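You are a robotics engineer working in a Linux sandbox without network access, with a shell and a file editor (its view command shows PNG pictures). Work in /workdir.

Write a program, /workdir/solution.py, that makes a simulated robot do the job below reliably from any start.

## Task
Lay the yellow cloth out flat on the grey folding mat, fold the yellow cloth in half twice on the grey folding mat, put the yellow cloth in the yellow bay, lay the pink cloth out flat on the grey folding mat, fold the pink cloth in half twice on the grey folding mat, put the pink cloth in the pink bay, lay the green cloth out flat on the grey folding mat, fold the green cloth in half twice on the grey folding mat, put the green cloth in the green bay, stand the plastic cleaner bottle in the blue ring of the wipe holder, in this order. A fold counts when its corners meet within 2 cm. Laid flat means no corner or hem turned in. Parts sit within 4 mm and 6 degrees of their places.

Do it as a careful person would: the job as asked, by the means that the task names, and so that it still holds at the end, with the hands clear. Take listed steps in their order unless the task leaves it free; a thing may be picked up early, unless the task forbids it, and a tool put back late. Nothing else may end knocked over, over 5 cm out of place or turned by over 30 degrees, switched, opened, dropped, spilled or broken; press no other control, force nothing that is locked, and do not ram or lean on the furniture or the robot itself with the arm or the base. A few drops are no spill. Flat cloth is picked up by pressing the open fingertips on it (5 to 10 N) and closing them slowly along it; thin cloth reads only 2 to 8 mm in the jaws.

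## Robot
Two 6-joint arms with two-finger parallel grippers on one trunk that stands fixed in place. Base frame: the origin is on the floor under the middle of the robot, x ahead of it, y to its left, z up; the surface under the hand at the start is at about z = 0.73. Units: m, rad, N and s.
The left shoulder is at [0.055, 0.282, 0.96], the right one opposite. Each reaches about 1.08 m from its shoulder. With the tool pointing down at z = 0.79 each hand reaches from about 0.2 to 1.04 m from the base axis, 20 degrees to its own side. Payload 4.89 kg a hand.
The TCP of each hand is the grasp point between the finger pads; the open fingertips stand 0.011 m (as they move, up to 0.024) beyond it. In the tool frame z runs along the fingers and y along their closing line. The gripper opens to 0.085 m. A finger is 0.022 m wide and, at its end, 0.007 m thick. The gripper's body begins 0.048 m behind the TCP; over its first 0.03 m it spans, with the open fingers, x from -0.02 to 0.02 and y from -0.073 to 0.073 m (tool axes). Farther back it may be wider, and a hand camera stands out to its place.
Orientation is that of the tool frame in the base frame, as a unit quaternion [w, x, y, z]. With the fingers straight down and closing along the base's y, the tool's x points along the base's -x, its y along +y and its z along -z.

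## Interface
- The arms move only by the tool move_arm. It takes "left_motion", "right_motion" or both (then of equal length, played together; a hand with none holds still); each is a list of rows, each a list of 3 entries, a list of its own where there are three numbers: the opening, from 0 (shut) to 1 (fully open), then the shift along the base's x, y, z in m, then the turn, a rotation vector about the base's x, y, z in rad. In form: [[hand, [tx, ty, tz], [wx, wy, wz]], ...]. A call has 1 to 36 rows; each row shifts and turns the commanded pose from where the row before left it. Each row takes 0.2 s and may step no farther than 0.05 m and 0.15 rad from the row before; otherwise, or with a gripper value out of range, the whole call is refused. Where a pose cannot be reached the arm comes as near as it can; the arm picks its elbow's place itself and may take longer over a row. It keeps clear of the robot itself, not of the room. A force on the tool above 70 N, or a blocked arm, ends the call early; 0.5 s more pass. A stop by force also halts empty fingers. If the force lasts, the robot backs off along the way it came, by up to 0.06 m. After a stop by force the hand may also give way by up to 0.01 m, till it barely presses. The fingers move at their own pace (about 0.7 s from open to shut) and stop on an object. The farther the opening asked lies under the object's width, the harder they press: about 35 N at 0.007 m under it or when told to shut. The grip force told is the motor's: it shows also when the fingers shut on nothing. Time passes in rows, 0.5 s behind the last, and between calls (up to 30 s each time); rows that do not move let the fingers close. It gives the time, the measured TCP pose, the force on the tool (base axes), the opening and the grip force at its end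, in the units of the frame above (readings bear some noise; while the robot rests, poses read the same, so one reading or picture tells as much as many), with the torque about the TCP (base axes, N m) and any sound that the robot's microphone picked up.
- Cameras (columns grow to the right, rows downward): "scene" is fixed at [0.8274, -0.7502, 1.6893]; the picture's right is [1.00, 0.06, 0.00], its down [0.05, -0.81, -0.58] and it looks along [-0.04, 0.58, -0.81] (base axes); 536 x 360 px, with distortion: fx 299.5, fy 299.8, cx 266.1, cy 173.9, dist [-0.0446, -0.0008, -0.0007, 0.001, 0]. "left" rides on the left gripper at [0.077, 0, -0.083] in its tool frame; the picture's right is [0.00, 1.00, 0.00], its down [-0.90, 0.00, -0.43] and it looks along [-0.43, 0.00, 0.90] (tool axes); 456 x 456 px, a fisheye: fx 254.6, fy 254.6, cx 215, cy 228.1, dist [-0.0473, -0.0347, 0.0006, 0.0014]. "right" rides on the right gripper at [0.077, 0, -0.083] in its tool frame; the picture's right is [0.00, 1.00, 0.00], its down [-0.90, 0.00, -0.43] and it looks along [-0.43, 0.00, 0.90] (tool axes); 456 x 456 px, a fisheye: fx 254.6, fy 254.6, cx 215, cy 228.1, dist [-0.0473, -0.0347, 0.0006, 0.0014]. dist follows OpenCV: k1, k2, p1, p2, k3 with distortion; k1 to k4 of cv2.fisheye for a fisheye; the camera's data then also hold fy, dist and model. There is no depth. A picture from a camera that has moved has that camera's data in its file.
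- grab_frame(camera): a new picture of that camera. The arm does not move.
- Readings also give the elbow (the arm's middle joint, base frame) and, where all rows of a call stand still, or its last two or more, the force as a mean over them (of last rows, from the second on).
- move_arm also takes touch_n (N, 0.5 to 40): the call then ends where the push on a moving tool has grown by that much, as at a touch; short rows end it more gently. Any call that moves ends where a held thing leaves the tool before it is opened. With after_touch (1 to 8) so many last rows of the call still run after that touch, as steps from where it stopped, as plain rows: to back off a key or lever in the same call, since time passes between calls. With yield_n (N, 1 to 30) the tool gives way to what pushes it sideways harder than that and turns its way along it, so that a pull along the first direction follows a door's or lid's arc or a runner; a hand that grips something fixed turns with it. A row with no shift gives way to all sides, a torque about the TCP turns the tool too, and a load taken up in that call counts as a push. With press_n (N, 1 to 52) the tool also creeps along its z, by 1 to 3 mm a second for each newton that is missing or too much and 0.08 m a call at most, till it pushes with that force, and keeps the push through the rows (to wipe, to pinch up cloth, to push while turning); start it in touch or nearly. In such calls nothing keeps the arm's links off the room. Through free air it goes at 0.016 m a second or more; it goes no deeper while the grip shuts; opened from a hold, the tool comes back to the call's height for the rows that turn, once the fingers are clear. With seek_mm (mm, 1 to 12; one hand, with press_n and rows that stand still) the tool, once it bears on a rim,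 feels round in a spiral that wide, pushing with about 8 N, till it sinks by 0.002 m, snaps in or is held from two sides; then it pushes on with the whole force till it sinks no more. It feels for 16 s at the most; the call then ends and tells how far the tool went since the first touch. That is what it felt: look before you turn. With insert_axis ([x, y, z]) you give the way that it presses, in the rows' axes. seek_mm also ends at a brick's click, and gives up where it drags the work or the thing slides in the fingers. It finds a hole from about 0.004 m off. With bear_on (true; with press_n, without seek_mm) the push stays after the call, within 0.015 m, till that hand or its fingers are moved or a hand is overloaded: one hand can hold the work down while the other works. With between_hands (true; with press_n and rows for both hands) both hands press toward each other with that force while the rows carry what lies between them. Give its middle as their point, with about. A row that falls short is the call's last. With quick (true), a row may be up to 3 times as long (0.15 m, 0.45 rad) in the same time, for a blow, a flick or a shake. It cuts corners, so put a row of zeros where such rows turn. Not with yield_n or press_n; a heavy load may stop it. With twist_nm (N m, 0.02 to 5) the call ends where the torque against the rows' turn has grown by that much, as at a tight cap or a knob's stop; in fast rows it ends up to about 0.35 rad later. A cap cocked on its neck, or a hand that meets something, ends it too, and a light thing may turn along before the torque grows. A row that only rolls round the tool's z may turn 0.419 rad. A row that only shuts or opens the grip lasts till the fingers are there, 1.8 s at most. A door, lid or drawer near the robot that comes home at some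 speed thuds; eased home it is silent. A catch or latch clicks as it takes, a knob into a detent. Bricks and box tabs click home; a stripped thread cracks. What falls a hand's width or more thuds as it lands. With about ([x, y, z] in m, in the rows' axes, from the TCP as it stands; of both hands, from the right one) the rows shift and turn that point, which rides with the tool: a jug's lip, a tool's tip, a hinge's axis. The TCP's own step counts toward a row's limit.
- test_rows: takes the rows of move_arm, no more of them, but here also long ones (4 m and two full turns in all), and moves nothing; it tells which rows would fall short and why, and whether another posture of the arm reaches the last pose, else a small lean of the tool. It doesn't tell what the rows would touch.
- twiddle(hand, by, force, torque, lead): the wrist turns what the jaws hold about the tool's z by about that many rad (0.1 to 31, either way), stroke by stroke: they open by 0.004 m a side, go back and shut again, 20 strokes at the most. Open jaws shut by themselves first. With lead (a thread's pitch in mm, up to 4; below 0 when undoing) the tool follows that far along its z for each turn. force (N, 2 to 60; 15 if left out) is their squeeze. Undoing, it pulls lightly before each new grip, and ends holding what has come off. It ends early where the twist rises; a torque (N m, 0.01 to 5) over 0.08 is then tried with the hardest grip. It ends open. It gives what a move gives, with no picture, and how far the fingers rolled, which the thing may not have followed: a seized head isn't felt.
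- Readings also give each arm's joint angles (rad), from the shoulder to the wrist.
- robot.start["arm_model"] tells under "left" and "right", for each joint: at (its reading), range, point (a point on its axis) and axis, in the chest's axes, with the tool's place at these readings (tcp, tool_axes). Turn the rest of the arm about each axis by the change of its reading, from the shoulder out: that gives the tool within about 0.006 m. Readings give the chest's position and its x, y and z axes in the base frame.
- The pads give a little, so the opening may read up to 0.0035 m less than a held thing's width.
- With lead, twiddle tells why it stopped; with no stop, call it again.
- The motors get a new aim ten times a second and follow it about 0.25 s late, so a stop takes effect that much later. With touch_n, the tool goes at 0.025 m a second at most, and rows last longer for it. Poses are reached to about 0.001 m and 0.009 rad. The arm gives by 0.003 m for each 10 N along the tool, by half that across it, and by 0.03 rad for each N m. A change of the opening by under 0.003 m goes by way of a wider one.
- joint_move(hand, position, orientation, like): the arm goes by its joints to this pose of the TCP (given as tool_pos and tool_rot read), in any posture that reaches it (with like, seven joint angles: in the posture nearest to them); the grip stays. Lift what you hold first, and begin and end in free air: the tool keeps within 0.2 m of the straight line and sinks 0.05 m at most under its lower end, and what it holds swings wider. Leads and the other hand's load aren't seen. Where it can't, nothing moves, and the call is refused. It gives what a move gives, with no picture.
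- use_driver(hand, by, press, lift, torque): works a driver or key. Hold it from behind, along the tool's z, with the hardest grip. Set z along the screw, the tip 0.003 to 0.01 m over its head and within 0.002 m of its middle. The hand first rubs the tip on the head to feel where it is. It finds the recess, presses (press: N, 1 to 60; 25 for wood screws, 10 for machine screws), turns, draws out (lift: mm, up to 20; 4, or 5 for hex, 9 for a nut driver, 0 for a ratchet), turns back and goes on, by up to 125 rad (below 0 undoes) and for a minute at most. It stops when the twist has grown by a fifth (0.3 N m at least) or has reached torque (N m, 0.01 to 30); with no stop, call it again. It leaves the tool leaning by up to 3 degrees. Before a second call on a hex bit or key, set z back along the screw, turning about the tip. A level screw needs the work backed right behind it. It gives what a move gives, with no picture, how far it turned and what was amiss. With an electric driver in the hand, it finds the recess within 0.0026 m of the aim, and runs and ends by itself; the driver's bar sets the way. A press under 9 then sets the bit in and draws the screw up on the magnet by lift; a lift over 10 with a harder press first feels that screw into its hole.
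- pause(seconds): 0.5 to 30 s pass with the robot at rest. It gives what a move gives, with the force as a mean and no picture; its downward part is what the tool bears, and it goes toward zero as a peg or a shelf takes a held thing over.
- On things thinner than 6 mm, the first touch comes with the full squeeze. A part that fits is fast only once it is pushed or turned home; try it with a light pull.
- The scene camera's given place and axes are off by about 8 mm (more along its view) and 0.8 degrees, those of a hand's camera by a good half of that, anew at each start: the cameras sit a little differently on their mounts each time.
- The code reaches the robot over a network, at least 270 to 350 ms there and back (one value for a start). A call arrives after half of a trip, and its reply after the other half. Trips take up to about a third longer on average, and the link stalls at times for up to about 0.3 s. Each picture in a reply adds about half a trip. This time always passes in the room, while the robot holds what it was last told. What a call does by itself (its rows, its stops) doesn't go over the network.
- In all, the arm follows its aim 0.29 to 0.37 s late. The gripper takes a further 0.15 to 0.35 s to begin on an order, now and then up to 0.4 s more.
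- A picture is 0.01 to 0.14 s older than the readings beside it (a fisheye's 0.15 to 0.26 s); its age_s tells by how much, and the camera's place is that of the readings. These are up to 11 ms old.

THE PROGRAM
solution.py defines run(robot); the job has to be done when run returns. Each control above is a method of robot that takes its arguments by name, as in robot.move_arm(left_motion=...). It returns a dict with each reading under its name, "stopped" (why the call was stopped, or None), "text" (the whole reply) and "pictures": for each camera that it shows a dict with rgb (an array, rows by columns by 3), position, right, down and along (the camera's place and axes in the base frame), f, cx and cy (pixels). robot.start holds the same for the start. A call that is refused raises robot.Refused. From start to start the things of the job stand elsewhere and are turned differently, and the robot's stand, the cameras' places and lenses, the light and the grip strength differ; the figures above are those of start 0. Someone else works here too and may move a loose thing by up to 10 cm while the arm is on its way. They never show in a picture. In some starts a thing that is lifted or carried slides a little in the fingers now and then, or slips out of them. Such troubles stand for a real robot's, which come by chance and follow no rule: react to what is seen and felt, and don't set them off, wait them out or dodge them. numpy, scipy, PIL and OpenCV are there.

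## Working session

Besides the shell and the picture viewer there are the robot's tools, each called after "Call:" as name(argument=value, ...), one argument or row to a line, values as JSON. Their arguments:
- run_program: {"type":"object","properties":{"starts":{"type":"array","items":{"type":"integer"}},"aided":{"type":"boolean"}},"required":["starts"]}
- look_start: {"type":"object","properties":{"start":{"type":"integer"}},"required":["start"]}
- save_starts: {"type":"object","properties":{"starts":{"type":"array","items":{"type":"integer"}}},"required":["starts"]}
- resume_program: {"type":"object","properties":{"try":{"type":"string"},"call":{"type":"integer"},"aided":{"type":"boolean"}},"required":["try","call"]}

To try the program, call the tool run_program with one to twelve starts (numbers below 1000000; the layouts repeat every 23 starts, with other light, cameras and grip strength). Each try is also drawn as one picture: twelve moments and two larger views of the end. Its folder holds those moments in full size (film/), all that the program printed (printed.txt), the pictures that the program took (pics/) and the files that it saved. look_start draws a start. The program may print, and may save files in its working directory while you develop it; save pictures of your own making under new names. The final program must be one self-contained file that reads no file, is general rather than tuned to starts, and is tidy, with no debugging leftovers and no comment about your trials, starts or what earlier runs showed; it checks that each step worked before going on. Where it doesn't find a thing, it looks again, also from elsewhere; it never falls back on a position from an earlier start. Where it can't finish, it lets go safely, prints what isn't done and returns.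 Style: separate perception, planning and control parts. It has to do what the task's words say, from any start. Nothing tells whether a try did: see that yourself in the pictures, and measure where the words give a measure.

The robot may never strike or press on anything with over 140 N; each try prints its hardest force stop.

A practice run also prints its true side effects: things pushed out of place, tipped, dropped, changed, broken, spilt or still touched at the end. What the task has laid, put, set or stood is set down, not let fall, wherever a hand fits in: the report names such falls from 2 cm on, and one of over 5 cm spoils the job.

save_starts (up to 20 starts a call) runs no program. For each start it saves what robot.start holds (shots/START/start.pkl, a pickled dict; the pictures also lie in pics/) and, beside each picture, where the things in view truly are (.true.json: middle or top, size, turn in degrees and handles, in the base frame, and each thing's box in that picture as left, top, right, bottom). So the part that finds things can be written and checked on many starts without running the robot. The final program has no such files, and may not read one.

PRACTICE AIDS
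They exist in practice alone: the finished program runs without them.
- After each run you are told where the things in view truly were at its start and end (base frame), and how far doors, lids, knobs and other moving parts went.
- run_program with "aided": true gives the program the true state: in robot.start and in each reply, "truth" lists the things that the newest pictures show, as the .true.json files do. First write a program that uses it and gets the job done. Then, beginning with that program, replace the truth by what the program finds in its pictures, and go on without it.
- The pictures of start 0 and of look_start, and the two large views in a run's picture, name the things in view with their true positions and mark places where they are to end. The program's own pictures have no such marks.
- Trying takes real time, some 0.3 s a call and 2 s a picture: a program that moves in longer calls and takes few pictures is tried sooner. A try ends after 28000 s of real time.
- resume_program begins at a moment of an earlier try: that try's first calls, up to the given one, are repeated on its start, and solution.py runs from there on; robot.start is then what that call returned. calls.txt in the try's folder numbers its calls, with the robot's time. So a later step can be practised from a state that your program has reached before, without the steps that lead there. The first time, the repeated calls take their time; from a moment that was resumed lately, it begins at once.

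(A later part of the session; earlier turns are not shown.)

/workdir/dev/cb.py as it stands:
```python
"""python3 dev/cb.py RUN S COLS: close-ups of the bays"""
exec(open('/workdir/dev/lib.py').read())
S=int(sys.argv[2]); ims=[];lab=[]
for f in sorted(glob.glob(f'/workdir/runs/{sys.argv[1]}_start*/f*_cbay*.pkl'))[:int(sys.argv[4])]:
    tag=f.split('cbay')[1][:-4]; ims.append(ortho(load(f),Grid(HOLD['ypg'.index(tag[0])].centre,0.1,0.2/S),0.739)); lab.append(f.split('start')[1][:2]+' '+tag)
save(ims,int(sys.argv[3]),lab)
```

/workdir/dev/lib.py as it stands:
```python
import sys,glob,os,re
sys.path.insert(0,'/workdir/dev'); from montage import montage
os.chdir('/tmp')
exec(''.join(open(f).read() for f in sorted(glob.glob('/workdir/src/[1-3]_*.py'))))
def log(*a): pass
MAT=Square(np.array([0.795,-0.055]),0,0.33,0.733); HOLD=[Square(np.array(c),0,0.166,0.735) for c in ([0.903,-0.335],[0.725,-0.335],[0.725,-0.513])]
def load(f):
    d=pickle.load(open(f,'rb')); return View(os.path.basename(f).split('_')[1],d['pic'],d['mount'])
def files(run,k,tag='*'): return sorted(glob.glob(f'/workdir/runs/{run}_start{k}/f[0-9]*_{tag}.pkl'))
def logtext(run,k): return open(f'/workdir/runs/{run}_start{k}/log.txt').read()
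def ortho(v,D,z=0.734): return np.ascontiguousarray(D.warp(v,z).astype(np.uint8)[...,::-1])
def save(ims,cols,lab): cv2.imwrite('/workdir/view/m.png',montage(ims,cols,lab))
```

```bash
cd /workdir; cat src/1_common.py src/3_planning.py | tail -n +481
```

```text
        A cloth that hangs square is draped: it is let go beyond the table's edge, where the pleats fall open.
        """
        ahead = heading(self.mat.yaw)
        plans = []
        for pair in (option.grips, option.grips[::-1]):
            line = pair[0].xy - pair[1].xy
            turn = abs(wrap(bearing(line) - self.mat.yaw - np.pi / 2))
            side = np.sign(cross(pair[0].facing + pair[1].facing, line))
            if turn < 1.95:
                plans.append((turn + side * option.square, pair, side))
        for _, pair, side in sorted(plans, key=lambda plan: plan[0]):
            width = norm(pair[0].xy - pair[1].xy)
            aside, stretch = max(width - CLOTH_SIDE, 0) / 2, max(option.span - width, 0)
            if option.square:
                grips = [replace(grip, facing=-side * grip.facing, parting=()) for grip in pair]
                end = self.mat.point(-self.brink - (0.01 if side < 0 else 0.022), aside)
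                found = self.carry(poses, dict(zip(HANDS, grips)), end, -ahead, lay_track(0.21, 0.05), tilt=0.4, stretch=stretch)
                option.kind += 'D' if side < 0 else 'V'  #DBG
            else:
                end = self.mat.point(0.07 * side - 0.012, aside)
                found = self.carry(poses, dict(zip(HANDS, pair)), end, side * ahead, lay_track(0.22, 0.045), stretch=stretch)
            if found:
                return found
        return None

    def tow(self, poses, cloth):
        """Both hands slide a spread cloth by its far corners until it lies in the middle of the mat."""
        ahead, left = self.mat.normals()[:2]
        tips = [tip for tip in cloth.tips if self.inland(tip.xy) > 0.1]
        ends = [max(tips, key=lambda tip: tip.xy @ (ahead + SIDE[hand] * left), default=None) for hand in HANDS]
        if ends[0] is ends[1] or abs(norm(ends[0].xy - ends[1].xy) / CLOTH_SIDE - 1) > 0.12:
            return None
        along, width = unit(ends[0].xy - ends[1].xy), max(norm(ends[0].xy - ends[1].xy), CLOTH_SIDE) + 0.002
        gap, turn = 0.012, wrap(bearing(left) - bearing(along))
        back, inset = max(0.011, *(0.006 + 1.4 * norm(cloth.border_point(tip.xy) - tip.xy) for tip in ends)), 0.012
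        grips = {hand: Grip(tip.xy + back * perp(along) - inset * SIDE[hand] * along, perp(along), ahead, LEVEL, gap)
                 for hand, tip in zip(HANDS, ends)}
        goals = {hand: self.mat.point(CLOTH_SIDE / 2 - 0.012 - back, SIDE[hand] * (width / 2 - inset)) for hand in HANDS}
        found = self.slide(poses, grips, goals, turn, PRESS_FORCE,
                           Progress(held=[goal - CLOTH_SIDE * ahead for goal in goals.values()], towed=True))
        if found: log('chosen', 'TOW', {h: (np.round(g.xy, 3).tolist(), round(float(bearing(g.ridge)), 2)) for h, g in grips.items()})  #DBG
        return found

    def smooth(self, poses, cloth, progress):
        """One hand holds a nearly flat cloth down while the other strokes its worst corner or hem outward.

        The stroke runs along the weave, which doesn't stretch. It can't undo what lies tucked under the far hem.
        """
        depth, xy, normals = find_flaw(cloth)
        ahead = heading(self.mat.yaw)
        tries = sum(norm(xy - before) < 0.04 for before in progress.stroked)
        if tries >= len(normals) or depth > 0.04 or max(normal @ ahead for normal in normals) > 0.7:
            return None
        after = replace(progress, stroked=progress.stroked + [xy])
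        out, *aside = sorted(normals, key=lambda normal: abs(normal @ ahead), reverse=tries > 0)
        end = xy - 0.011 * sum(aside)
        stroke = Grip(end - ((1.4 if aside else 2) * depth + 0.016) * out, perp(out), out, LEVEL, 0.0)
        for lean, hand in product((0.0, 0.15, 0.3, 0.45), sorted(HANDS, key=lambda hand: -SIDE[hand] * out[1])):
            hold = Grip(end - 0.225 * out - 0.006 * sum(aside), out, out, LEVEL, 0.012, lean=lean * out)
            found = self.slide(poses, {hand: stroke, OTHER[hand]: hold}, {hand: end + 0.008 * out}, 0.0, STROKE_FORCE, after)
            if found:
                log('chosen', 'RUB%.0f' % (1000 * depth), {h: (np.round(g.xy, 3).tolist(), round(float(bearing(g.ridge)), 2)) for h, g in found.grips.items()})  #DBG
                return found
        return None

    def stretched(self, lay, top, taut):
        """The stages of a lay for hands that have parted from top to taut; it shifts clear of the holder."""
        apart = unit(top["left"].tip - top["right"].tip)
        before, after = ((poses["left"].tip - poses["right"].tip) @ apart for poses in (top, taut))
        gained = max(after - before - 0.004, 0)
        aside = (max(before + gained, CLOTH_SIDE) - max(before, CLOTH_SIDE)) / 2
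        log('STRETCH', after, gained)  #DBG
        return [{hand: reaching(hand, pose.tip + (SIDE[hand] * gained / 2 + aside) * apart, pose.yaw, pose.gap, pose.lean)
                 for hand, pose in stage.items()} for stage in lay]

    def flatten(self, poses, cloth, progress):
        """The most promising next go at a cloth that does not lie flat on the mat."""
        def rank(option):
            misses = sum(norm(grip.xy - xy) < 0.012 for grip in option.grips for xy in progress.missed)
            return option.score * 0.3 ** misses * np.exp(0.15 * self.random.standard_normal())

        draped = self.inland(cloth.outline).min() < 0.005 and cloth.area > 0.55 * CLOTH_SIDE ** 2
        found = self.tow(poses, cloth) if (draped or is_flat(cloth)) and not progress.towed else None
        if not found and cloth.area > 0.88 * CLOTH_SIDE ** 2 and self.mat.outside(cloth.outline).max() < 0.003:
            found = self.smooth(poses, cloth, progress)
        if found:
            return found
        cloth.tips = [tip for tip in cloth.tips if self.inland(tip.xy) > 0.012]
        options = sorted(flattening_options(cloth, progress.held), key=rank, reverse=True)
        log('options', [(o.kind, round(float(o.score), 2)) for o in options[:6]])  #DBG
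        for option in options:
            found = self.spread(poses, option) if len(option.grips) == 2 else self.trail(poses, option.grips[0], cloth)
            if found:
                log('chosen', option.kind + '%.2f' % option.score, {h: (np.round(g.xy, 3).tolist(), round(float(bearing(g.ridge)), 2)) for h, g in found.grips.items()})  #DBG
                return found
        return None

    # ------------------------------------------------------------ folding and putting away

    def first_fold(self, poses, cloth):
        """Both hands lift the cloth by its middle line and lay it down doubled, turned to suit the next fold."""
        quad = cloth.quad
        sides = {hand: np.argmax(SIDE[hand] * quad.normals @ perp(heading(self.mat.yaw))) for hand in HANDS}
        along = unit(quad.middles[sides["left"]] - quad.middles[sides["right"]])
        for slant, side in product((0.9, 0.7, -0.9, -0.7), (-1, 1)):
            facing, way = -side * perp(along), side * heading(self.mat.yaw + slant)
            grips = {hand: Grip(quad.middles[k] - 0.014 * SIDE[hand] * along - 0.002 * facing, along, facing,
                                -0.008 * SIDE[hand] * along, firm=True) for hand, k in sides.items()}
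            found = self.carry(poses, grips, self.mat.point(-0.012) + 0.045 * way, way, lay_track(0.11, 0.06, 0.005))
            if found:
                log('chosen', 'F1', {h: (np.round(g.xy, 3).tolist(), round(float(bearing(g.ridge)), 2)) for h, g in found.grips.items()})  #DBG
                return found
        return None

    def second_fold(self, poses, cloth, crease):
        """Both hands lift the doubled cloth by its middle line; its crease lies toward crease.

        They lean apart, so that the outer corners of the fingertips pinch right at the cloth's edges.
        """
        quad = cloth.quad
        first = np.argmax(quad.normals @ crease)
        along = unit(quad.middles[first] - quad.middles[first - 2])
        ends = [(cloth.border_point(quad.middles[first]) - 0.005 * along, along, {}),
                (cloth.border_point(quad.middles[first - 2]) + 0.004 * along, -along,
                 {"peel": OPT.get('peel', 0.022) * along, "least": 0.0027})]
        ends.sort(key=lambda end: -end[0][1])
        for lean, side, slant in product((0.3, 0.45), (-1, 1), (0.0, 0.4, -0.4)):
            way = side * heading(self.mat.yaw + slant)
            facing = perp(along) * np.sign(perp(along) @ way)
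            grips = {hand: Grip(xy - 0.011 * np.cos(lean) * out, out, facing, -0.002 * out, lean=-lean * out, firm=True, **more)
                     for hand, (xy, out, more) in zip(HANDS, ends)}
            found = self.carry(poses, grips, self.mat.point(-0.02) + 0.045 * way, way, lay_track(0.11, 0.06, 0.007))
            if found:
                log('chosen', 'F2', {h: (np.round(g.xy, 3).tolist(), round(float(bearing(g.ridge)), 2)) for h, g in found.grips.items()})  #DBG
                return found
        return None

    def stow(self, poses, cloth, progress, bay):
        """One hand lifts the folded cloth by its crease and lays it in its bay, its corners toward the robot.

        One finger holds the layers still while the other, on the mat, pushes the crease up against it.
        On letting go, the first finger strokes the top layer back.
        """
        side = np.argmax(cloth.quad.normals @ progress.crease)
        out = cloth.quad.normals[side]
        bite, lean = OPT.get('bite', 0.034), 0.06
        gap = bite + 0.008
        parting = [(-share * gap / 2 * out, share * gap) for share in (0.25, 0.4, 0.55, 0.7, 0.85, 1, 1, 1)]
        grip = Grip(cloth.quad.middles[side] + (gap / 2 - bite) * out, perp(out), out, -0.004 * out, gap, parting,
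                    lean=-lean * out, drift=-gap / 2 * out, least=0.0026, firm=True)
        track = lay_track(0.1, 0.062, 0.005)
        for way in sorted(bay.normals(), key=lambda way: -way @ out):
            ahead = heading(self.mat.yaw)
            if way @ ahead > -0.7 and progress.laid(way).loose @ ahead < 0:
                found = self.carry(poses, {"right": grip}, bay.centre + (0.062 - 0.4 * bite) * way, way,
                                   [(track[0][0], 0.17), *track], bay.z, tilt=-lean)
                if found:
                    log('chosen', 'ST', {h: (np.round(g.xy, 3).tolist(), round(float(bearing(g.ridge)), 2)) for h, g in found.grips.items()})  #DBG
                    return found
        return None

    def corner_lookout(self, bay, loose):
        """The hands' poses for a close, slanted look at the corners of a cloth in its bay."""
        pose = reaching("right", at(bay.centre + CLOTH_SIDE / 4 * loose, bay.z + 0.095), bearing(-loose), OPEN, -0.4 * unit(loose))
        return {"left": self.park("left"), "right": pose}

    def next_go(self, poses, cloth, progress, bay):
        if progress.folds is None:
            return self.flatten(poses, cloth, progress)
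        if progress.folds == 0:
            return self.first_fold(poses, cloth)
        if progress.folds == 1:
            return self.second_fold(poses, cloth, progress.crease)
        return self.stow(poses, cloth, progress, bay)

    # ------------------------------------------------------------ the bottle

    def bottle_pose(self, foot, gap, lean):
        """The right hand round the body of an upright bottle whose foot is at this point."""
        yaw = arm_heading("right", foot) + 0.03
        return Pose(foot + BOTTLE_GRIP * UP, yaw, gap, lean * heading(yaw))

    def bottle_track(self, foot, ring):
        """Where the bottle's foot goes on its way over the ring: low round the holder, if that way is free."""
        ahead, over = heading(self.mat.yaw), at(ring.centre, ring.top + 0.018)
        beyond = max(bay.centre @ ahead + bay.side / 2 for bay in self.bays.values()) + HOLDER_WALL + BOTTLE_WIDTH / 2 + 0.014
        beside = ring.centre + 0.06 * unit(foot[:2] - ring.centre)
        low = [foot[:2], foot[:2] + max(beyond - foot[:2] @ ahead, 0) * ahead, beside + (beyond - beside @ ahead) * ahead]
        line = np.vstack([np.linspace(a, b, 12) for a, b in zip(low, low[1:])])
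        if self.off_holder(line).min() < HOLDER_WALL + BOTTLE_WIDTH / 2 + 0.003:
            low = low[:1]
        return [at(xy, foot[2] + 0.008) for xy in low] + [at(low[-1], over[2]), over]

    def bottle_lean(self, foot):
        """The least lean with which the right hand reaches the bottle and can lift it, or None."""
        for lean in np.arange(0.75, 1.2, 0.025):
            if all(spare_reach("right", self.bottle_pose(foot + rise * UP, OPEN, lean)) > 0.003 for rise in (0, 0.04)):
                return lean
        return None


@dataclass
class Option:
    """A way to take hold of a cloth: one grip to trail it by, or two to spread it by."""
    score: float
    grips: list
    span: float = 0.0       # up to which two hands may part
    square: bool = False    # whether the cloth will hang from two neighbouring corners at its full width
    kind: str = ''  #DBG


def stroking(stroke):
    """Letting go of a pleat while the fingers slide this far."""
    return [(LEVEL, 0.012), (0.4 * stroke, PINCH_GAP + 0.004), (stroke, PINCH_GAP + 0.004)]


def corner_grip(tip, facing):
    """A pleat along the line that halves a corner."""
    out = tip.outward
    return Grip(tip.xy - 0.021 * out, out, facing, -0.009 * out, parting=stroking(0.014 * out))


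def hem_grip(xy, out, facing):
    """A pleat across a hem, just inside it."""
    return Grip(xy - 0.011 * out, out, facing, -0.008 * out, parting=stroking(0.008 * out))


def peg_grip(xy, front, aside):
    """A pleat along the front hem, right at its end: the cloth then hangs at its full width, as if pegged out."""
    return Grip(xy - (PINCH_GAP / 2 + 0.012) * front - 0.011 * aside, aside, front, -0.005 * (front + aside),
                parting=stroking(0.045 * front + 0.003 * aside))


def corner_beliefs(cloth, held):
    """Each tip with the belief (0..1) that it is one of the cloth's four corners."""
    def hung(points):
        """How far points lie from the line between the held ones."""
        line = np.linspace(held[0], held[-1], 20)
        return norm(points[..., None, :] - line).min(-1)

    for tip in cloth.tips:
        pleated = 0.45 * bell(tip.angle - 0.8, 0.35) * min(tip.straight / 0.025, 1)
        # Only a corner gets this far from the rest of the cloth, and a corner hangs lowest.
        far_out = 0.7 * np.clip((norm(cloth.outline - tip.xy).max() / CLOTH_SIDE - 1.1) / 0.15, 0, 1)
        lowest = 0.45 * bell(hung(cloth.outline).max() - hung(tip.xy), 0.012) if held else 0.0
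        belief = 1 - (1 - max(tip.cornerness, pleated, 0.04)) * (1 - max(far_out, lowest) * (tip.angle < 2.1))
        yield belief * (1.0 if cloth.room(tip.xy - 0.02 * tip.outward) > 0.04 else 0.1), tip


def front_of(cloth, a, b):
    """Across the line between two points, away from the cloth's middle."""
    normal = perp(unit(a - b))
    return normal * (1 if normal @ (a - cloth.centre) > 0 else -1)


def pair_option(cloth, a, b, belief):
    """Spreading the cloth by two tips, taken for the ends of one hem."""
    distance, along, front = norm(a.xy - b.xy), unit(a.xy - b.xy), front_of(cloth, a.xy, b.xy)
    border = cloth.border(a.xy, b.xy)
    bulge = (cloth.outline[border] - a.xy) @ front
    score = (belief * (0.25 + 0.75 * bell(max(bulge.max(), 0), 0.03)) * (0.4 + 0.6 * bell(distance - CLOTH_SIDE, 0.04))
             * (0.6 + 0.4 * np.mean(cloth.shade[border] < 0.12)))
    grips, pegs = [], 0
    for tip, aside in ((a, along), (b, -along)):
        hem, flank = sorted(tip.legs, key=lambda leg: leg @ aside)
        if abs(tip.angle - np.pi / 2) < 0.35 and tip.straight > 0.02 and hem @ aside < -0.5 and flank @ front < 0:
            own_front = unit(-flank + np.sign(perp(hem) @ -flank) * perp(hem))
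            grips.append(peg_grip(tip.xy, own_front, perp(own_front) * np.sign(perp(own_front) @ -hem)))
            pegs += 1
        else:
            grips.append(corner_grip(tip, turned(tip.outward, np.pi / 4 * np.sign(cross(aside, front)))))
    taut = distance > 0.98 * CLOTH_SIDE and np.abs(bulge).max() < 0.006
    deep = ((a.xy - cloth.outline) @ front).max() > 0.62 * CLOTH_SIDE
    return Option(score, grips, 0.0 if taut else 1.36 * CLOTH_SIDE, pegs == 2 and deep and cloth.area > 0.6 * CLOTH_SIDE ** 2,
                  kind='P%d_' % pegs,  #DBG
                  )


def kite_options(cloth, head, tail, belief):
    """Spreading a drawn-out cloth by one end and by a hem near the other, which lets a free corner hang lowest."""
    for way in (1, -1):
        run = cloth.run(tail, way)
        length = norm(run[-1] - run[0])
        if length > 0.045:
            i = max(min(len(run) - 24, 150), 35)
            out = -way * perp(unit(run[min(i + 9, len(run) - 1)] - run[i - 9]))
            along = unit(head.xy - run[i])
            front = perp(along) * np.sign(perp(along) @ out)
            yield Option(0.5 * belief * (0.4 + 0.6 * bell(tail.angle - np.pi / 2, 0.4)) * min(0.3 + length / 0.14, 1.2),
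                         [corner_grip(head, front), hem_grip(run[i], out, front)], 1.36 * CLOTH_SIDE,
                         kind='K',  #DBG
                         )


def flattening_options(cloth, held):
    cover = cloth.area / CLOTH_SIDE ** 2
    crumpled = np.clip((0.7 - cover) / 0.2, 0.1, 1)
    corners = list(corner_beliefs(cloth, held))
    for belief, tip in corners:
        again = any(norm(tip.xy - xy) < 0.05 for xy in held)
        yield Option((0.02 + 0.13 * belief) * crumpled * (0.3 if again else 1), [corner_grip(tip, -tip.outward)],
                     kind='T',  #DBG
                     )
    for angle in (0.0, np.pi / 2, 0.8, -0.8):
        yield Option(0.002, [Grip(cloth.centre, heading(angle), heading(angle), 0.01 * heading(angle))],
                     kind='C',  #DBG
                     )
    for (belief_a, a), (belief_b, b) in combinations(corners, 2):
        distance, belief = norm(a.xy - b.xy) / CLOTH_SIDE, np.sqrt(belief_a * belief_b)
        if 0.72 < distance < 1.1:
            fresh = sum(all(norm(tip.xy - xy) > 0.06 for xy in held) for tip in (a, b))
            yield pair_option(cloth, a, b, belief * (0.6 + cover) * (0.3, 0.75, 1.0)[fresh])
        elif distance > 1.12:
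            yield from kite_options(cloth, a, b, belief * crumpled)
            yield from kite_options(cloth, b, a, belief * crumpled)
        # Held by a corner and by any far point, the cloth lets a neighbour of that corner hang lowest.
        if distance > 0.55 and not all(any(norm(tip.xy - xy) < 0.05 for xy in held) for tip in (a, b)):
            front = front_of(cloth, a.xy, b.xy)
            yield Option((0.17 * max(belief_a, belief_b) + 0.1 * belief) * min(distance + 0.1, 1) * crumpled,
                         [corner_grip(a, front), corner_grip(b, front)], 1.36 * CLOTH_SIDE,
                         kind='S',  #DBG
                         )
```

```bash
cd /workdir; cat src/2_perception.py | head -330
```

```text
# ======================================================================================
# Perception
# ======================================================================================

# Hue, its tolerance (degrees) and the least saturation of each colour.
COLOURS = {"yellow": (47, 17, 0.38), "pink": (338, 24, 0.2), "green": (138, 35, 0.24),
           "blue": (212, 22, 0.4), "orange": (14, 14, 0.55)}


class View:
    """One picture with its camera model; mount is the camera's shift and turn in its own axes."""

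    def __init__(self, camera, picture, mount=np.zeros(6)):
        self.camera = camera
        self.rgb = np.asarray(picture["rgb"])
        self.fisheye = picture.get("model") == "fisheye"
        self.focal = np.array([picture["f"], picture.get("fy", picture["f"])])
        self.centre = np.array([picture["cx"], picture["cy"]])
        self.dist = np.array(picture.get("dist", np.zeros(5)), float)
        self.given_place = np.array(picture["position"], float)
        self.given_axes = Rotation.from_matrix([picture["right"], picture["down"], picture["along"]]).as_matrix()
        self.correct(mount)

    def correct(self, mount):
        self.place = self.given_place + mount[:3] @ self.given_axes
        self.axes = Rotation.from_rotvec(mount[3:]).as_matrix().T @ self.given_axes

    def project(self, points):
        x, y, z = np.moveaxis((np.asarray(points, float) - self.place) @ self.axes.T, -1, 0)
        k = self.dist
        if self.fisheye:
            r = np.maximum(np.hypot(x, y), 1e-9)
            angle = np.arctan2(r, z)
            t = np.minimum(angle, 1.25) ** 2
            scale = angle * (1 + t * (k[0] + t * (k[1] + t * (k[2] + t * k[3])))) / r
            u, v = x * scale, y * scale
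        else:
            x, y = x / np.maximum(z, 1e-3), y / np.maximum(z, 1e-3)
            t = np.minimum(x * x + y * y, 2.5)
            scale = 1 + t * (k[0] + t * (k[1] + t * k[4]))
            u = x * scale + 2 * k[2] * x * y + k[3] * (t + 2 * x * x)
            v = y * scale + k[2] * (t + 2 * y * y) + 2 * k[3] * x * y
        return np.stack([u, v], -1) * self.focal + self.centre

    def rays(self, pixels):
        pixels = np.asarray(pixels, float).reshape(-1, 1, 2)
        matrix = np.array([[self.focal[0], 0, self.centre[0]], [0, self.focal[1], self.centre[1]], [0, 0, 1]])
        undistort = cv2.fisheye.undistortPoints if self.fisheye else cv2.undistortPoints
        flat = undistort(pixels, matrix, self.dist)[:, 0]
        return unit(np.c_[flat, np.ones(len(flat))] @ self.axes)

    def on_plane(self, pixels, z):
        rays = self.rays(pixels)
        return (self.place + rays * ((z - self.place[2]) / rays[:, 2])[:, None])[:, :2]


class Grid:
    """A top view of part of the table: rows run along -x, columns along -y."""

    def __init__(self, centre, half, step):
        half = np.broadcast_to(half, 2)
        self.step = step
        self.corner = np.asarray(centre[:2], float) + half
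        self.shape = tuple(int(round(2 * h / step)) for h in half)

    def xy(self, pixels):
        return self.corner - np.asarray(pixels, float)[..., ::-1] * self.step

    def pixels(self, xy):
        return ((self.corner - np.asarray(xy, float)) / self.step)[..., ::-1]

    def warp(self, view, z, cell=8):
        """The picture as it would look from above if all that it shows lay at height z."""
        rows, cols = (n // cell + 3 for n in self.shape)
        xy = self.xy(np.moveaxis(np.indices((rows, cols))[::-1], 0, -1) * cell - (cell + 1) / 2)
        coarse = view.project(np.dstack([xy, np.full((rows, cols), z)])).astype(np.float32)
        fine = cv2.resize(coarse, None, fx=cell, fy=cell)[cell:cell + self.shape[0], cell:cell + self.shape[1]]
        return cv2.remap(view.rgb, np.ascontiguousarray(fine), None, cv2.INTER_LINEAR).astype(np.float32)

    def fill(self, mask, square, value, margin=0.0):
        reach = square.side / 2 + margin
        corners = [square.point(a * reach, b * reach) for a, b in ((1, 1), (1, -1), (-1, -1), (-1, 1))]
        cv2.fillPoly(mask, [np.round(self.pixels(corners)).astype(np.int32)], value)


def sample(image, pixels):
    return cv2.remap(image, np.asarray(pixels, np.float32), None, cv2.INTER_LINEAR)


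def balanced(image):
    """The picture with the colour cast of its greys taken out, scaled to 0..1."""
    few = image[::5, ::5].reshape(-1, 3).astype(np.float32)
    grey = few[(few.min(1) > 40) & (few.max(1) < 245) & (np.ptp(few, axis=1) < 0.2 * few.max(1))]
    gain = 1 / np.median(grey / grey.mean(1, keepdims=True), axis=0) if len(grey) > 50 else np.ones(3)
    return (image * (gain / 255).astype(np.float32)).astype(np.float32)


def colour_mask(image, colour):
    """Where a balanced picture has this colour; a blurred border is cut halfway."""
    hue, tolerance, saturation = COLOURS[colour]
    h, s, v = cv2.split(cv2.cvtColor(cv2.GaussianBlur(image, (0, 0), 0.8), cv2.COLOR_RGB2HSV))
    loose = (np.abs(wrap(h - hue, 360)) < tolerance) & (v > 0.07)
    core = loose & (s > saturation)
    if core.sum() < 20:
        return core.astype(np.uint8)
    chroma = s * v
    mask = loose & ((chroma > 0.5 * np.median(chroma[core])) | (s > 0.8 * np.median(s[core])))
    return mask.astype(np.uint8) & cv2.dilate(core.astype(np.uint8), np.ones((5, 5)))


def blobs(mask):
    """The outer contours of a mask, the largest first."""
    return sorted(cv2.findContours(mask, cv2.RETR_EXTERNAL, cv2.CHAIN_APPROX_NONE)[0],
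                  key=cv2.contourArea, reverse=True)


def area_of(polygon):
    return cross(polygon, np.roll(polygon, -1, 0)).sum() / 2


def outline_of(mask, grid):
    """The border of the largest blob: smoothed, counterclockwise, a point each millimetre."""
    found = blobs(mask)
    if not found or cv2.contourArea(found[0]) * grid.step ** 2 < 0.002:
        return None
    points = grid.xy(found[0][:, 0])
    points = sum(w * np.roll(points, k, 0) for k, w in zip(range(-2, 3), (1, 2, 3, 2, 1))) / 9
    points = points if area_of(points) > 0 else points[::-1]
    closed = np.vstack([points, points[:1]])
    run = np.r_[0, np.cumsum(norm(np.diff(closed, axis=0)))]
    even = np.linspace(0, run[-1], int(run[-1] / 0.001), endpoint=False)
    points = np.c_[np.interp(even, run, closed[:, 0]), np.interp(even, run, closed[:, 1])]
    along = unit(np.roll(points, -2, 0) - np.roll(points, 2, 0))
    return points + 0.5 * grid.step * np.c_[along[:, 1], -along[:, 0]]


def fit_line(points):
    """A point on the line through the points, and its direction from the first toward the last."""
    x, y, px, py = cv2.fitLine((points * 1000).astype(np.float32), cv2.DIST_HUBER, 1.0, 0.01, 0.01).ravel()
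    direction = np.array([x, y], float)
    return np.array([px, py], float) / 1000, direction * (1 if direction @ (points[-1] - points[0]) > 0 else -1)


def meet(line, other):
    (p, d), (q, e) = line, other
    return p + d * cross(q - p, e) / (cross(d, e) or 1e-9)


def triangulate(places, rays):
    """The point nearest to all the rays, and its greatest distance from one of them."""
    across = [np.eye(3) - np.outer(ray, ray) for ray in rays]
    point = np.linalg.lstsq(sum(across), sum(m @ p for m, p in zip(across, places)), rcond=None)[0]
    return point, max(norm(m @ (point - p)) for m, p in zip(across, places))


# ---------------------------------------------------------------- the mat and the cameras

def find_mat(view):
    """The large plain light square on the table, roughly."""
    grid = Grid(TABLE_MIDDLE, TABLE_HALF, 0.003)
    top = cv2.GaussianBlur(grid.warp(view, TABLE_Z), (0, 0), 0.8)
    grey = top.mean(2)
    plain = np.ptp(top, axis=2) < 0.22 * grey
    best, best_fill = None, 0.85
    for level in range(70, 220, 15):
        mask = cv2.morphologyEx((plain & (grey > level)).astype(np.uint8), cv2.MORPH_OPEN, np.ones((9, 9)))
        for contour in blobs(mask):
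            box = grid.xy(cv2.boxPoints(cv2.minAreaRect(contour)))
            sides = norm(box[1:3] - box[:2])
            fill = cv2.contourArea(contour) * grid.step ** 2 / max(sides.max(), 1e-3) ** 2
            if 1.05 * CLOTH_SIDE < sides.min() and sides.max() < 1.8 * CLOTH_SIDE and fill > best_fill:
                best = Square(box.mean(0), wrap(bearing(box[1] - box[0]), np.pi / 2), sides.mean(), MAT_Z)
                best_fill = fill
    return best


def mat_edge_pixels(view, mat, span):
    """Pixels where the light mat meets the dark table, and the number of the side that each lies on."""
    grey = view.rgb.astype(np.float32).mean(2)
    chroma = np.ptp(view.rgb, axis=2).astype(np.float32)
    across = np.arange(-span, span, 0.0005)
    pixels, sides = [], []
    for side, normal in enumerate(mat.normals()):
        feet = mat.centre + mat.side * (normal / 2 + np.outer(np.linspace(-0.46, 0.46, 24), perp(normal)))
        xy = feet[:, None] + across[:, None] * normal
        scan = view.project(np.dstack([xy, np.full(xy.shape[:2], mat.z)]))
        level, tint = sample(grey, scan), sample(chroma, scan)
        drop = -cv2.Sobel(cv2.GaussianBlur(level, (13, 1), 2.0), cv2.CV_32F, 1, 0, ksize=1)
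        for i, j in enumerate(drop.argmax(1)):
            if not 9 <= j < len(across) - 9:
                continue
            inner, outer = level[i, j - 9], level[i, j + 9]
            if 0.25 * inner < outer < 0.75 * inner and tint[i, j - 9:j + 9].max() < 0.22 * inner:
                before, peak, after = drop[i, j - 1:j + 2]
                shift = 0.5 * (before - after) / min(before - 2 * peak + after, -1e-6)
                pixels.append(scan[i, j] + shift * (scan[i, j + 1] - scan[i, j]))
                sides.append(side)
    return np.reshape(pixels, (-1, 2)), np.array(sides, int)


def calibrate(views, mat):
    """Fits the mat (at its known height) and the hand cameras' mounts to the mat's edges in the views."""
    guess = np.r_[mat.centre, mat.yaw, mat.side, np.zeros(12)]
    doubt = np.r_[np.ones(4), ([0.004] * 3 + [0.007] * 3) * 2]

    def apply(x):
        mounts = {"left": x[4:10], "right": x[10:]}
        for view in views:
            view.correct(mounts[view.camera])
        return Square(x[:2], x[2], x[3], mat.z), mounts

    def misfit(x, edges):
        square = apply(x)[0]
        parts = [(x - guess) / doubt]
        for view, (pixels, sides) in zip(views, edges):
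            if len(sides):
                out = ((view.on_plane(pixels, mat.z) - square.centre) * square.normals()[sides]).sum(1)
                parts.append((out - square.side / 2) / 0.001)
        return np.concatenate(parts)

    x = guess
    for span in (0.024, 0.009):
        square = apply(x)[0]
        edges = [mat_edge_pixels(view, square, span) for view in views]
        x = least_squares(misfit, x, args=(edges,), loss="cauchy", f_scale=100 * span, x_scale=0.003, max_nfev=15).x
    return apply(x)


def find_brink(views, mat):
    """How far the table reaches in front of the mat's middle: there its tint gives way to the floor's."""
    out = mat.side / 2 + np.arange(0.006, 0.12, 0.001)
    xy = np.array([[mat.point(-ahead, left) for ahead in out] for left in np.linspace(-0.4, 0.4, 30) * mat.side])
    change = np.zeros(len(out) - 8)
    for view in views:
        colour = sample(view.rgb.astype(np.float32), view.project(np.dstack([xy, np.full(xy.shape[:2], TABLE_Z)])))
        seen, warmth = colour.min(2) > 15, np.log((colour[..., 0] + 1) / (colour[..., 2] + 1))
        change += np.median(np.where(seen[:, 8:] & seen[:, :-8], warmth[:, 8:] - warmth[:, :-8], 0), axis=0)
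    return out[4 + np.convolve(np.abs(change), np.ones(7), "same").argmax()]


# ---------------------------------------------------------------- cloth

@dataclass
class Tip:
    """A point where a cloth's outline turns sharply outward."""
    xy: np.ndarray
    legs: np.ndarray        # the directions in which the outline leaves it
    angle: float            # between the legs
    straight: float         # how far both legs run straight
    height: float = 0.0     # above the surface

    @property
    def outward(self):
        return -unit(self.legs.sum(0))

    @property
    def cornerness(self):
        """0..1: how much it looks like a real corner of the cloth lying flat."""
        square = bell(self.angle - np.pi / 2, 0.3)
        return square * min(self.straight / 0.04, 1) * (0.3 + 0.7 * bell(max(self.height, 0), 0.012))


def outline_turns(outline, span):
    """The angle between the chords that reach so many points back and ahead from each point."""
    return wrap(bearing(np.roll(outline, -span, 0) - outline) - bearing(outline - np.roll(outline, span, 0)))


def find_tips(outline):
    turn = outline_turns(outline, 10)
    peaks = (turn > 0.5) & (turn >= np.max([np.roll(turn, k) for k in range(-9, 10)], axis=0))
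    tips = []
    for i in np.flatnonzero(peaks):
        lines, straight = [], []
        for way in (1, -1):
            leg = outline[(i + way * np.arange(4, 70)) % len(outline)]
            point, direction = fit_line(leg[:19])
            strays = np.abs(cross(leg - point, direction)) > 0.001 + 0.08 * norm(leg - leg[0])
            lines.append((point, direction))
            straight.append(0.001 * (4 + np.argmax(np.r_[strays, True])))
        legs = np.array([direction for _, direction in lines])
        apex = meet(*lines)
        sharp = norm(apex - outline[i]) < 0.0045
        tips.append(Tip(apex if sharp else outline[i], legs, np.arccos(np.clip(legs[0] @ legs[1], -1, 1)),
                        min(straight) * (1 if sharp else 0.4)))
    return tips


def pair_tips(views, tip_sets, z):
    """The tips that both views show, placed in space."""
    matches = []
    for (i, a), (j, b) in product(*map(enumerate, tip_sets)):
        if norm(a.xy - b.xy) < 0.04 and a.outward @ b.outward > 0.6:
            rays = [unit(at(tip.xy, z) - view.place) for tip, view in zip((a, b), views)]
            point, miss = triangulate([view.place for view in views], rays)
            if miss < 0.003 and -0.007 < point[2] - z < 0.05:
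                matches.append((miss + 0.1 * abs(point[2] - z), i, j, point))
    tips, used = [], set()
    for _, i, j, point in sorted(matches, key=lambda match: match[0]):
        if not used & {(0, i), (1, j)}:
            used |= {(0, i), (1, j)}
            a, b = tip_sets[0][i], tip_sets[1][j]
            angle = max(a.angle, b.angle, key=lambda value: abs(value - np.pi / 2))
            tips.append(Tip(point[:2], unit(a.legs + b.legs), (a.angle + b.angle + angle) / 3,
                            (a.straight + b.straight) / 2, point[2] - z))
    return tips


@dataclass
class Quad:
    """Four straight sides fitted to an outline."""
    corners: np.ndarray     # counterclockwise
    gaps: np.ndarray        # from each corner to the outline
    stray: float            # the outline's greatest distance from the sides

    @property
    def centre(self):
        return self.corners.mean(0)

    @property
    def sides(self):
        return norm(np.roll(self.corners, -1, 0) - self.corners)

    @property
    def middles(self):
        return (np.roll(self.corners, -1, 0) + self.corners) / 2

    @property
    def normals(self):
        along = unit(np.roll(self.corners, -1, 0) - self.corners)
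        return np.c_[along[:, 1], -along[:, 0]]
```

```bash
cd /workdir; cat src/2_perception.py | tail -n +331; python3 dev/cb.py 016 250 7 42
```

```text
    @property
    def skew(self):
        return np.abs((self.normals * np.roll(self.normals, 1, 0)).sum(1)).max()


def fit_quad(outline):
    box = cv2.boxPoints(cv2.minAreaRect((outline * 1000).astype(np.float32))).astype(float) / 1000
    quad = Quad(box if area_of(box) > 0 else box[::-1], np.zeros(4), 0.0)
    for _ in range(2):
        lines = []
        nearest = (outline @ quad.normals.T - (quad.middles * quad.normals).sum(1)).argmax(1)
        for k in range(4):
            along = (outline - quad.middles[k]) @ perp(quad.normals[k])
            points = outline[(nearest == k) & (np.abs(along) < 0.42 * quad.sides[k])]
            lines.append(fit_line(points) if len(points) > 20 else (quad.middles[k], perp(quad.normals[k])))
        quad.corners = np.array([meet(lines[k - 1], lines[k]) for k in range(4)])
    quad.gaps = norm(outline[:, None] - quad.corners).min(0)
    quad.stray = np.abs((outline @ quad.normals.T - (quad.middles * quad.normals).sum(1)).max(1)).max()
    return quad


@dataclass
class Cloth:
    """A cloth as seen from above."""
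    outline: np.ndarray
    tips: list
    shade: np.ndarray       # the shadow beside each point of the outline: hardly any where a hem lies flat
    others: np.ndarray      # points of the other cloths nearby

    def __post_init__(self):
        self.area = area_of(self.outline)
        moments = cv2.moments((self.outline * 1000).astype(np.float32))
        self.centre = np.array([moments["m10"], moments["m01"]]) / moments["m00"] / 1000
        self.quad = fit_quad(self.outline)
        for corner in self.hem_crossings():
            if not any(tip.cornerness > 0.6 and norm(tip.xy - corner.xy) < 0.012 for tip in self.tips):
                self.tips = [tip for tip in self.tips if norm(tip.xy - corner.xy) > 0.035] + [corner]

    def hem_crossings(self):
        """The points where two long straight hems would meet squarely, though the corner itself may be ragged."""
        corners = self.quad.corners
        for k, corner in enumerate(corners):
            legs = unit(corners[[k - 1, k - 3]] - corner)
            probes = corner + np.linspace(0.04, 0.13, 8)[:, None, None] * legs
            stray = norm(probes[..., None, :] - self.outline).min(-1).max()
            if self.quad.gaps[k] < 0.022 and stray < 0.006 and abs(legs[0] @ legs[1]) < 0.28:
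                yield Tip(corner, legs, np.arccos(legs[0] @ legs[1]), 0.03)

    def index(self, xy):
        return int(norm(self.outline - xy).argmin())

    def is_blunt(self, corner):
        """Whether the outline turns too gently near this corner for its tip to lie out flat."""
        return outline_turns(self.outline, 11).take(self.index(corner) + np.arange(-20, 21), mode="wrap").max() < 0.95

    def border_point(self, xy):
        return self.outline[self.index(xy)]

    def border(self, a, b):
        """The numbers of the outline's points from a to b, the shorter way round."""
        first, count = self.index(a), len(self.outline)
        span = (self.index(b) - first + count // 2) % count - count // 2
        return (first + np.arange(0, span + np.sign(span + 0.5), np.sign(span + 0.5)).astype(int)) % count

    def run(self, tip, way):
        """The outline from a tip on (way: 1 or -1), as far as it goes without a bend."""
        points = self.outline[(self.index(tip.xy) + way * np.arange(int(1000 * CLOTH_SIDE))) % len(self.outline)]
        course = bearing(points[14:] - points[:-14])[3:]
        bends = np.abs(wrap(course - course[6])) > 0.33
        return points[:10 + np.argmax(np.r_[bends, True])]

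    def room(self, xy):
        """How far a point is from the other cloths."""
        return norm(self.others - xy).min() if len(self.others) else 1.0


def edge_shade(views, outline, z):
    """How much darker the surface is right beside each point of an outline than a little farther out."""
    along = unit(np.roll(outline, -4, 0) - np.roll(outline, 4, 0))
    out = np.c_[along[:, 1], -along[:, 0]]
    xy = outline[:, None] + np.arange(0.001, 0.018, 0.001)[:, None] * out[:, None]
    shades, facing = [], []
    for view in views:
        level = sample(view.rgb.max(2).astype(np.float32), view.project(np.dstack([xy, np.full(xy.shape[:2], z)])))
        level = cv2.GaussianBlur(level, (1, 13), 0, sigmaY=3)
        shades.append(1 - level[:, :6].min(1) / np.maximum(level[:, 11:].mean(1), 1))
        facing.append(((view.place[:2] - outline) * out).sum(1))
    return np.clip(np.where(facing[0] > facing[1], *shades), 0, 0.4)


def cloth_mask(top, colour, grid, bay):
    """Where a top view has this colour, less the narrow frame of the bay that has it too."""
    mask = cv2.morphologyEx(colour_mask(top, colour), cv2.MORPH_CLOSE, np.ones((3, 3)))
    away = np.ones(grid.shape, np.uint8)
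    grid.fill(away, bay, 0, HOLDER_WALL)
    if (mask > away).any():
        width = int(1.7 * BAY_FRAME / grid.step) | 1
        away |= cv2.morphologyEx(mask, cv2.MORPH_OPEN, np.ones((width, width)))
    return mask & away


def find_cloth(views, colour, grid, z, bays):
    """The cloth of this colour in two views."""
    tops = [balanced(grid.warp(view, z + CLOTH_THICKNESS)) for view in views]
    masks = [cloth_mask(top, colour, grid, bays[colour]) for top in tops]
    both = outline_of(masks[0] & masks[1], grid)
    if both is None:
        return None
    tips = pair_tips(views, [find_tips(outline_of(mask, grid)) for mask in masks], z + CLOTH_THICKNESS)
    for tip in find_tips(both):
        if all(norm(tip.xy - known.xy) > 0.015 for known in tips):
            tips.append(replace(tip, straight=0.5 * tip.straight, height=0.01))
    others = np.zeros((0, 2))
    for other in set(CLOTHS) - {colour}:
        mask = colour_mask(np.ascontiguousarray(tops[0][::4, ::4]), other)
        points = grid.xy(4 * np.argwhere(cv2.morphologyEx(mask, cv2.MORPH_OPEN, np.ones((3, 3))))[:, ::-1])
        others = np.vstack([others, points[bays[other].outside(points) > HOLDER_WALL]])
    return Cloth(both, tips, edge_shade(views, both, z), others)


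def spot_cloth(views, colour, bay):
    """The middle of the largest patch of this colour on the table in any of the views."""
    grid = Grid(TABLE_MIDDLE, TABLE_HALF, 0.004)
    patches = []
    for view in views:
        mask = cloth_mask(balanced(grid.warp(view, TABLE_Z + 0.01)), colour, grid, bay)
        patches += blobs(cv2.morphologyEx(mask, cv2.MORPH_OPEN, np.ones((5, 5))))[:1]
    patch = max(patches, key=cv2.contourArea, default=None)
    if patch is None or cv2.contourArea(patch) * grid.step ** 2 < 0.003:
        return None
    return grid.xy(patch[:, 0].mean(0))


def cover_behind(view, colour, xy):
    """The share of a whole cloth that lies on the table behind this point of its front edge."""
    grid = Grid(xy + [CLOTH_SIDE / 2, 0], np.array([0.5, 0.72]) * CLOTH_SIDE, 0.002)
    return colour_mask(balanced(grid.warp(view, MAT_Z)), colour).sum() * (grid.step / CLOTH_SIDE) ** 2


def is_flat(cloth):
    """Whether all four hems lie out straight at their full length."""
    quad = cloth.quad
    return (quad.sides.min() > CLOTH_SIDE - 0.012 and quad.sides.max() < 1.1 * CLOTH_SIDE and quad.skew < 0.08
            and quad.gaps.max() < 0.008 and quad.stray < 0.009 and not any(map(cloth.is_blunt, quad.corners)))


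def find_flaw(cloth):
    """Where an outline falls most short of the whole square: by how much, at which point, and the normals there."""
    def square(x):
        return Square(x[:2], x[2], CLOTH_SIDE, MAT_Z)

    guess = [*cloth.quad.centre, bearing(cloth.quad.normals[0])]
    whole = square(least_squares(lambda x: square(x).outside(cloth.outline[::8]), guess, loss="cauchy", f_scale=0.0015).x)
    flaws = []
    for normal, share in product(whole.normals(), (*np.linspace(-0.7, 0.7, 9), 1.0)):
        xy = whole.centre + CLOTH_SIDE / 2 * (normal + share * perp(normal))
        depth = norm(cloth.outline - xy).min()
        if share == 1:
            flaws.append((max(depth, 0.011 * cloth.is_blunt(xy)), xy, [normal, perp(normal)]))
        else:
            flaws.append((depth, xy, [normal]))
    return max(flaws, key=lambda flaw: flaw[0])


def is_halved(cloth):
    """Whether the outline is that of the cloth folded once, with its layers on each other."""
    quad = cloth.quad
    excess = np.roll(quad.sides, -quad.sides.argmin()) - CLOTH_SIDE / np.array([2, 1, 2, 1])
    return (np.abs(excess).max() < 0.014 and excess[::2].max() < 0.0095 and quad.skew < 0.15
            and quad.gaps.max() < 0.014 and quad.stray < 0.011)


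def is_quartered(cloth, crease, loose):
    """Whether the outline is that of the cloth folded twice, with its layers on each other.

    The last crease lies toward crease and the corners toward loose; across from them it may be round.
    """
    quad = cloth.quad
    depth, width = (np.ptp(cloth.outline @ normal) - CLOTH_SIDE / 2
                    for normal in np.roll(quad.normals, -np.argmax(quad.normals @ crease), 0)[:2])
    gaps = np.delete(quad.gaps, np.argmin(quad.corners @ loose))
    log('QUART', depth, width, gaps, cloth.area / (CLOTH_SIDE / 2) ** 2, quad.skew)  #DBG
    return (-0.008 < depth < 0.014 and -0.008 < width < 0.017 and gaps.max() < 0.014 and quad.skew < 0.17
            and cloth.area > 0.9 * (CLOTH_SIDE / 2) ** 2)


def is_stowed(views, colour, bay):
    """Whether a folded cloth covers the middle of its bay and keeps within the walls."""
    grid = Grid(bay.centre, bay.side / 2 + 0.04, 0.001)
    masks = [colour_mask(balanced(grid.warp(view, bay.z + 0.004)), colour) for view in views]
    middle, within = np.zeros((2, *grid.shape), np.uint8)
    grid.fill(middle, bay, 1, -BAY_FRAME - 0.003)
    grid.fill(within, bay, 1, 0.004)
    covered, beyond = (masks[0] & masks[1] & middle).sum(), ((masks[0] & masks[1]) > within).sum()
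    log('STOWED', covered * grid.step ** 2 / (CLOTH_SIDE / 2) ** 2, beyond * grid.step ** 2)  #DBG
    return covered * grid.step ** 2 > 0.86 * (CLOTH_SIDE / 2) ** 2 and beyond * grid.step ** 2 < 0.0002


# ---------------------------------------------------------------- the holder and the bottle

def find_bay(view, colour):
    """The square that a frame of this colour marks on the holder's floor."""
    grid = Grid(TABLE_MIDDLE, TABLE_HALF, 0.0015)
    mask = colour_mask(balanced(grid.warp(view, HOLDER_FLOOR_Z)), colour)
    count, labels, boxes, _ = cv2.connectedComponentsWithStats(1 - mask, connectivity=4)
    for label in range(1, count):
        if 0.008 < boxes[label, cv2.CC_STAT_AREA] * grid.step ** 2 < 0.04:
            outline = outline_of((labels == label).astype(np.uint8), grid)
            quad = fit_quad(outline)
            if np.ptp(quad.sides) < 0.012 and quad.skew < 0.1 and quad.stray < 0.008:
                yaw = np.angle(np.exp(4j * bearing(quad.normals)).sum()) / 4
                return Square(quad.centre, yaw, quad.sides.mean() + 2 * BAY_FRAME, HOLDER_FLOOR_Z)
    return None


def coloured_blobs(view, colour):
    mask = colour_mask(balanced(view.rgb), colour)
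    return [contour for contour in blobs(mask) if cv2.contourArea(contour) > 12]


@dataclass
class Ring:
    centre: np.ndarray
    radius: float           # outside
    top: float


def find_ring(views, near):
    """Fits an upright cylinder to the blue patch near a point, as all the views show it."""
    borders = []
    for view in views:
        for contour in coloured_blobs(view, "blue"):
            pixels = contour[:, 0].astype(float)
            xy = view.on_plane(pixels, HOLDER_FLOOR_Z + 0.02)
            if 0.002 < abs(area_of(xy)) < 0.012 and norm(xy.mean(0) - near) < 0.3:
                borders.append((view, pixels + 0.5 * unit(pixels - pixels.mean(0)), xy.mean(0)))
                break
    if not borders:
        return None
    feet = np.vstack([view.on_plane(pixels, HOLDER_FLOOR_Z) for view, pixels, _ in borders])
    slopes = np.vstack([view.on_plane(pixels, HOLDER_FLOOR_Z + 1) for view, pixels, _ in borders]) - feet

    def misfit(x):
        rise = np.clip(((x[:2] - feet) * slopes).sum(1) / (slopes ** 2).sum(1), 0, x[3])
        return norm(feet + rise[:, None] * slopes - x[:2]) - x[2]

    fit = least_squares(misfit, [*borders[0][2], 0.035, 0.03], loss="soft_l1", f_scale=0.001)
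    return Ring(fit.x[:2], fit.x[2], HOLDER_FLOOR_Z + fit.x[3]) if np.median(np.abs(fit.fun)) < 0.003 else None


def cap_sights(view):
    """The ray to each orange patch, and the angle that the patch spans."""
    for contour in coloured_blobs(view, "orange")[:8]:
        moments = cv2.moments(contour)
        middle = np.array([moments["m10"], moments["m01"]]) / moments["m00"]
        yield view.rays(middle)[0], np.sqrt(moments["m00"] + len(contour) / 2) / view.focal[0]


def shows_cap(view, cap):
    """Whether the bottle's cap is still at this point."""
    distance = norm(cap - view.place)
    log('SHOWS', [(round(norm(view.place + distance * ray - cap), 4), round(width * distance, 4)) for ray, width in cap_sights(view)])  #DBG
    return any(norm(view.place + distance * ray - cap) < 0.01 and 0.018 < width * distance < 0.034
               for ray, width in cap_sights(view))


def find_cap(views):
    """The middle of the bottle's orange cap, from the two views that place it best."""
    sights = [(view, *sight) for view in views for sight in cap_sights(view)]
    best, least = None, np.inf
    for pair in combinations(sights, 2):
        (a, ray_a, _), (b, ray_b, _) = pair
        parallax = norm(np.cross(ray_a, ray_b))
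        if a is b or parallax < 0.2:
            continue
        point, miss = triangulate([a.place, b.place], [ray_a, ray_b])
        widths = [width * (point - view.place) @ ray for view, ray, width in pair]
        on_table = (np.abs(point[:2] - TABLE_MIDDLE) < TABLE_HALF).all() and -0.01 < point[2] - TABLE_Z < 0.22
        if on_table and miss < 0.015 and 0.016 < min(widths) and max(widths) < 0.04:
            doubt = (miss + 0.004 * sum(norm(point - view.place) for view in (a, b))) / parallax
            if doubt < least:
                best, least = point, doubt
    return best
```

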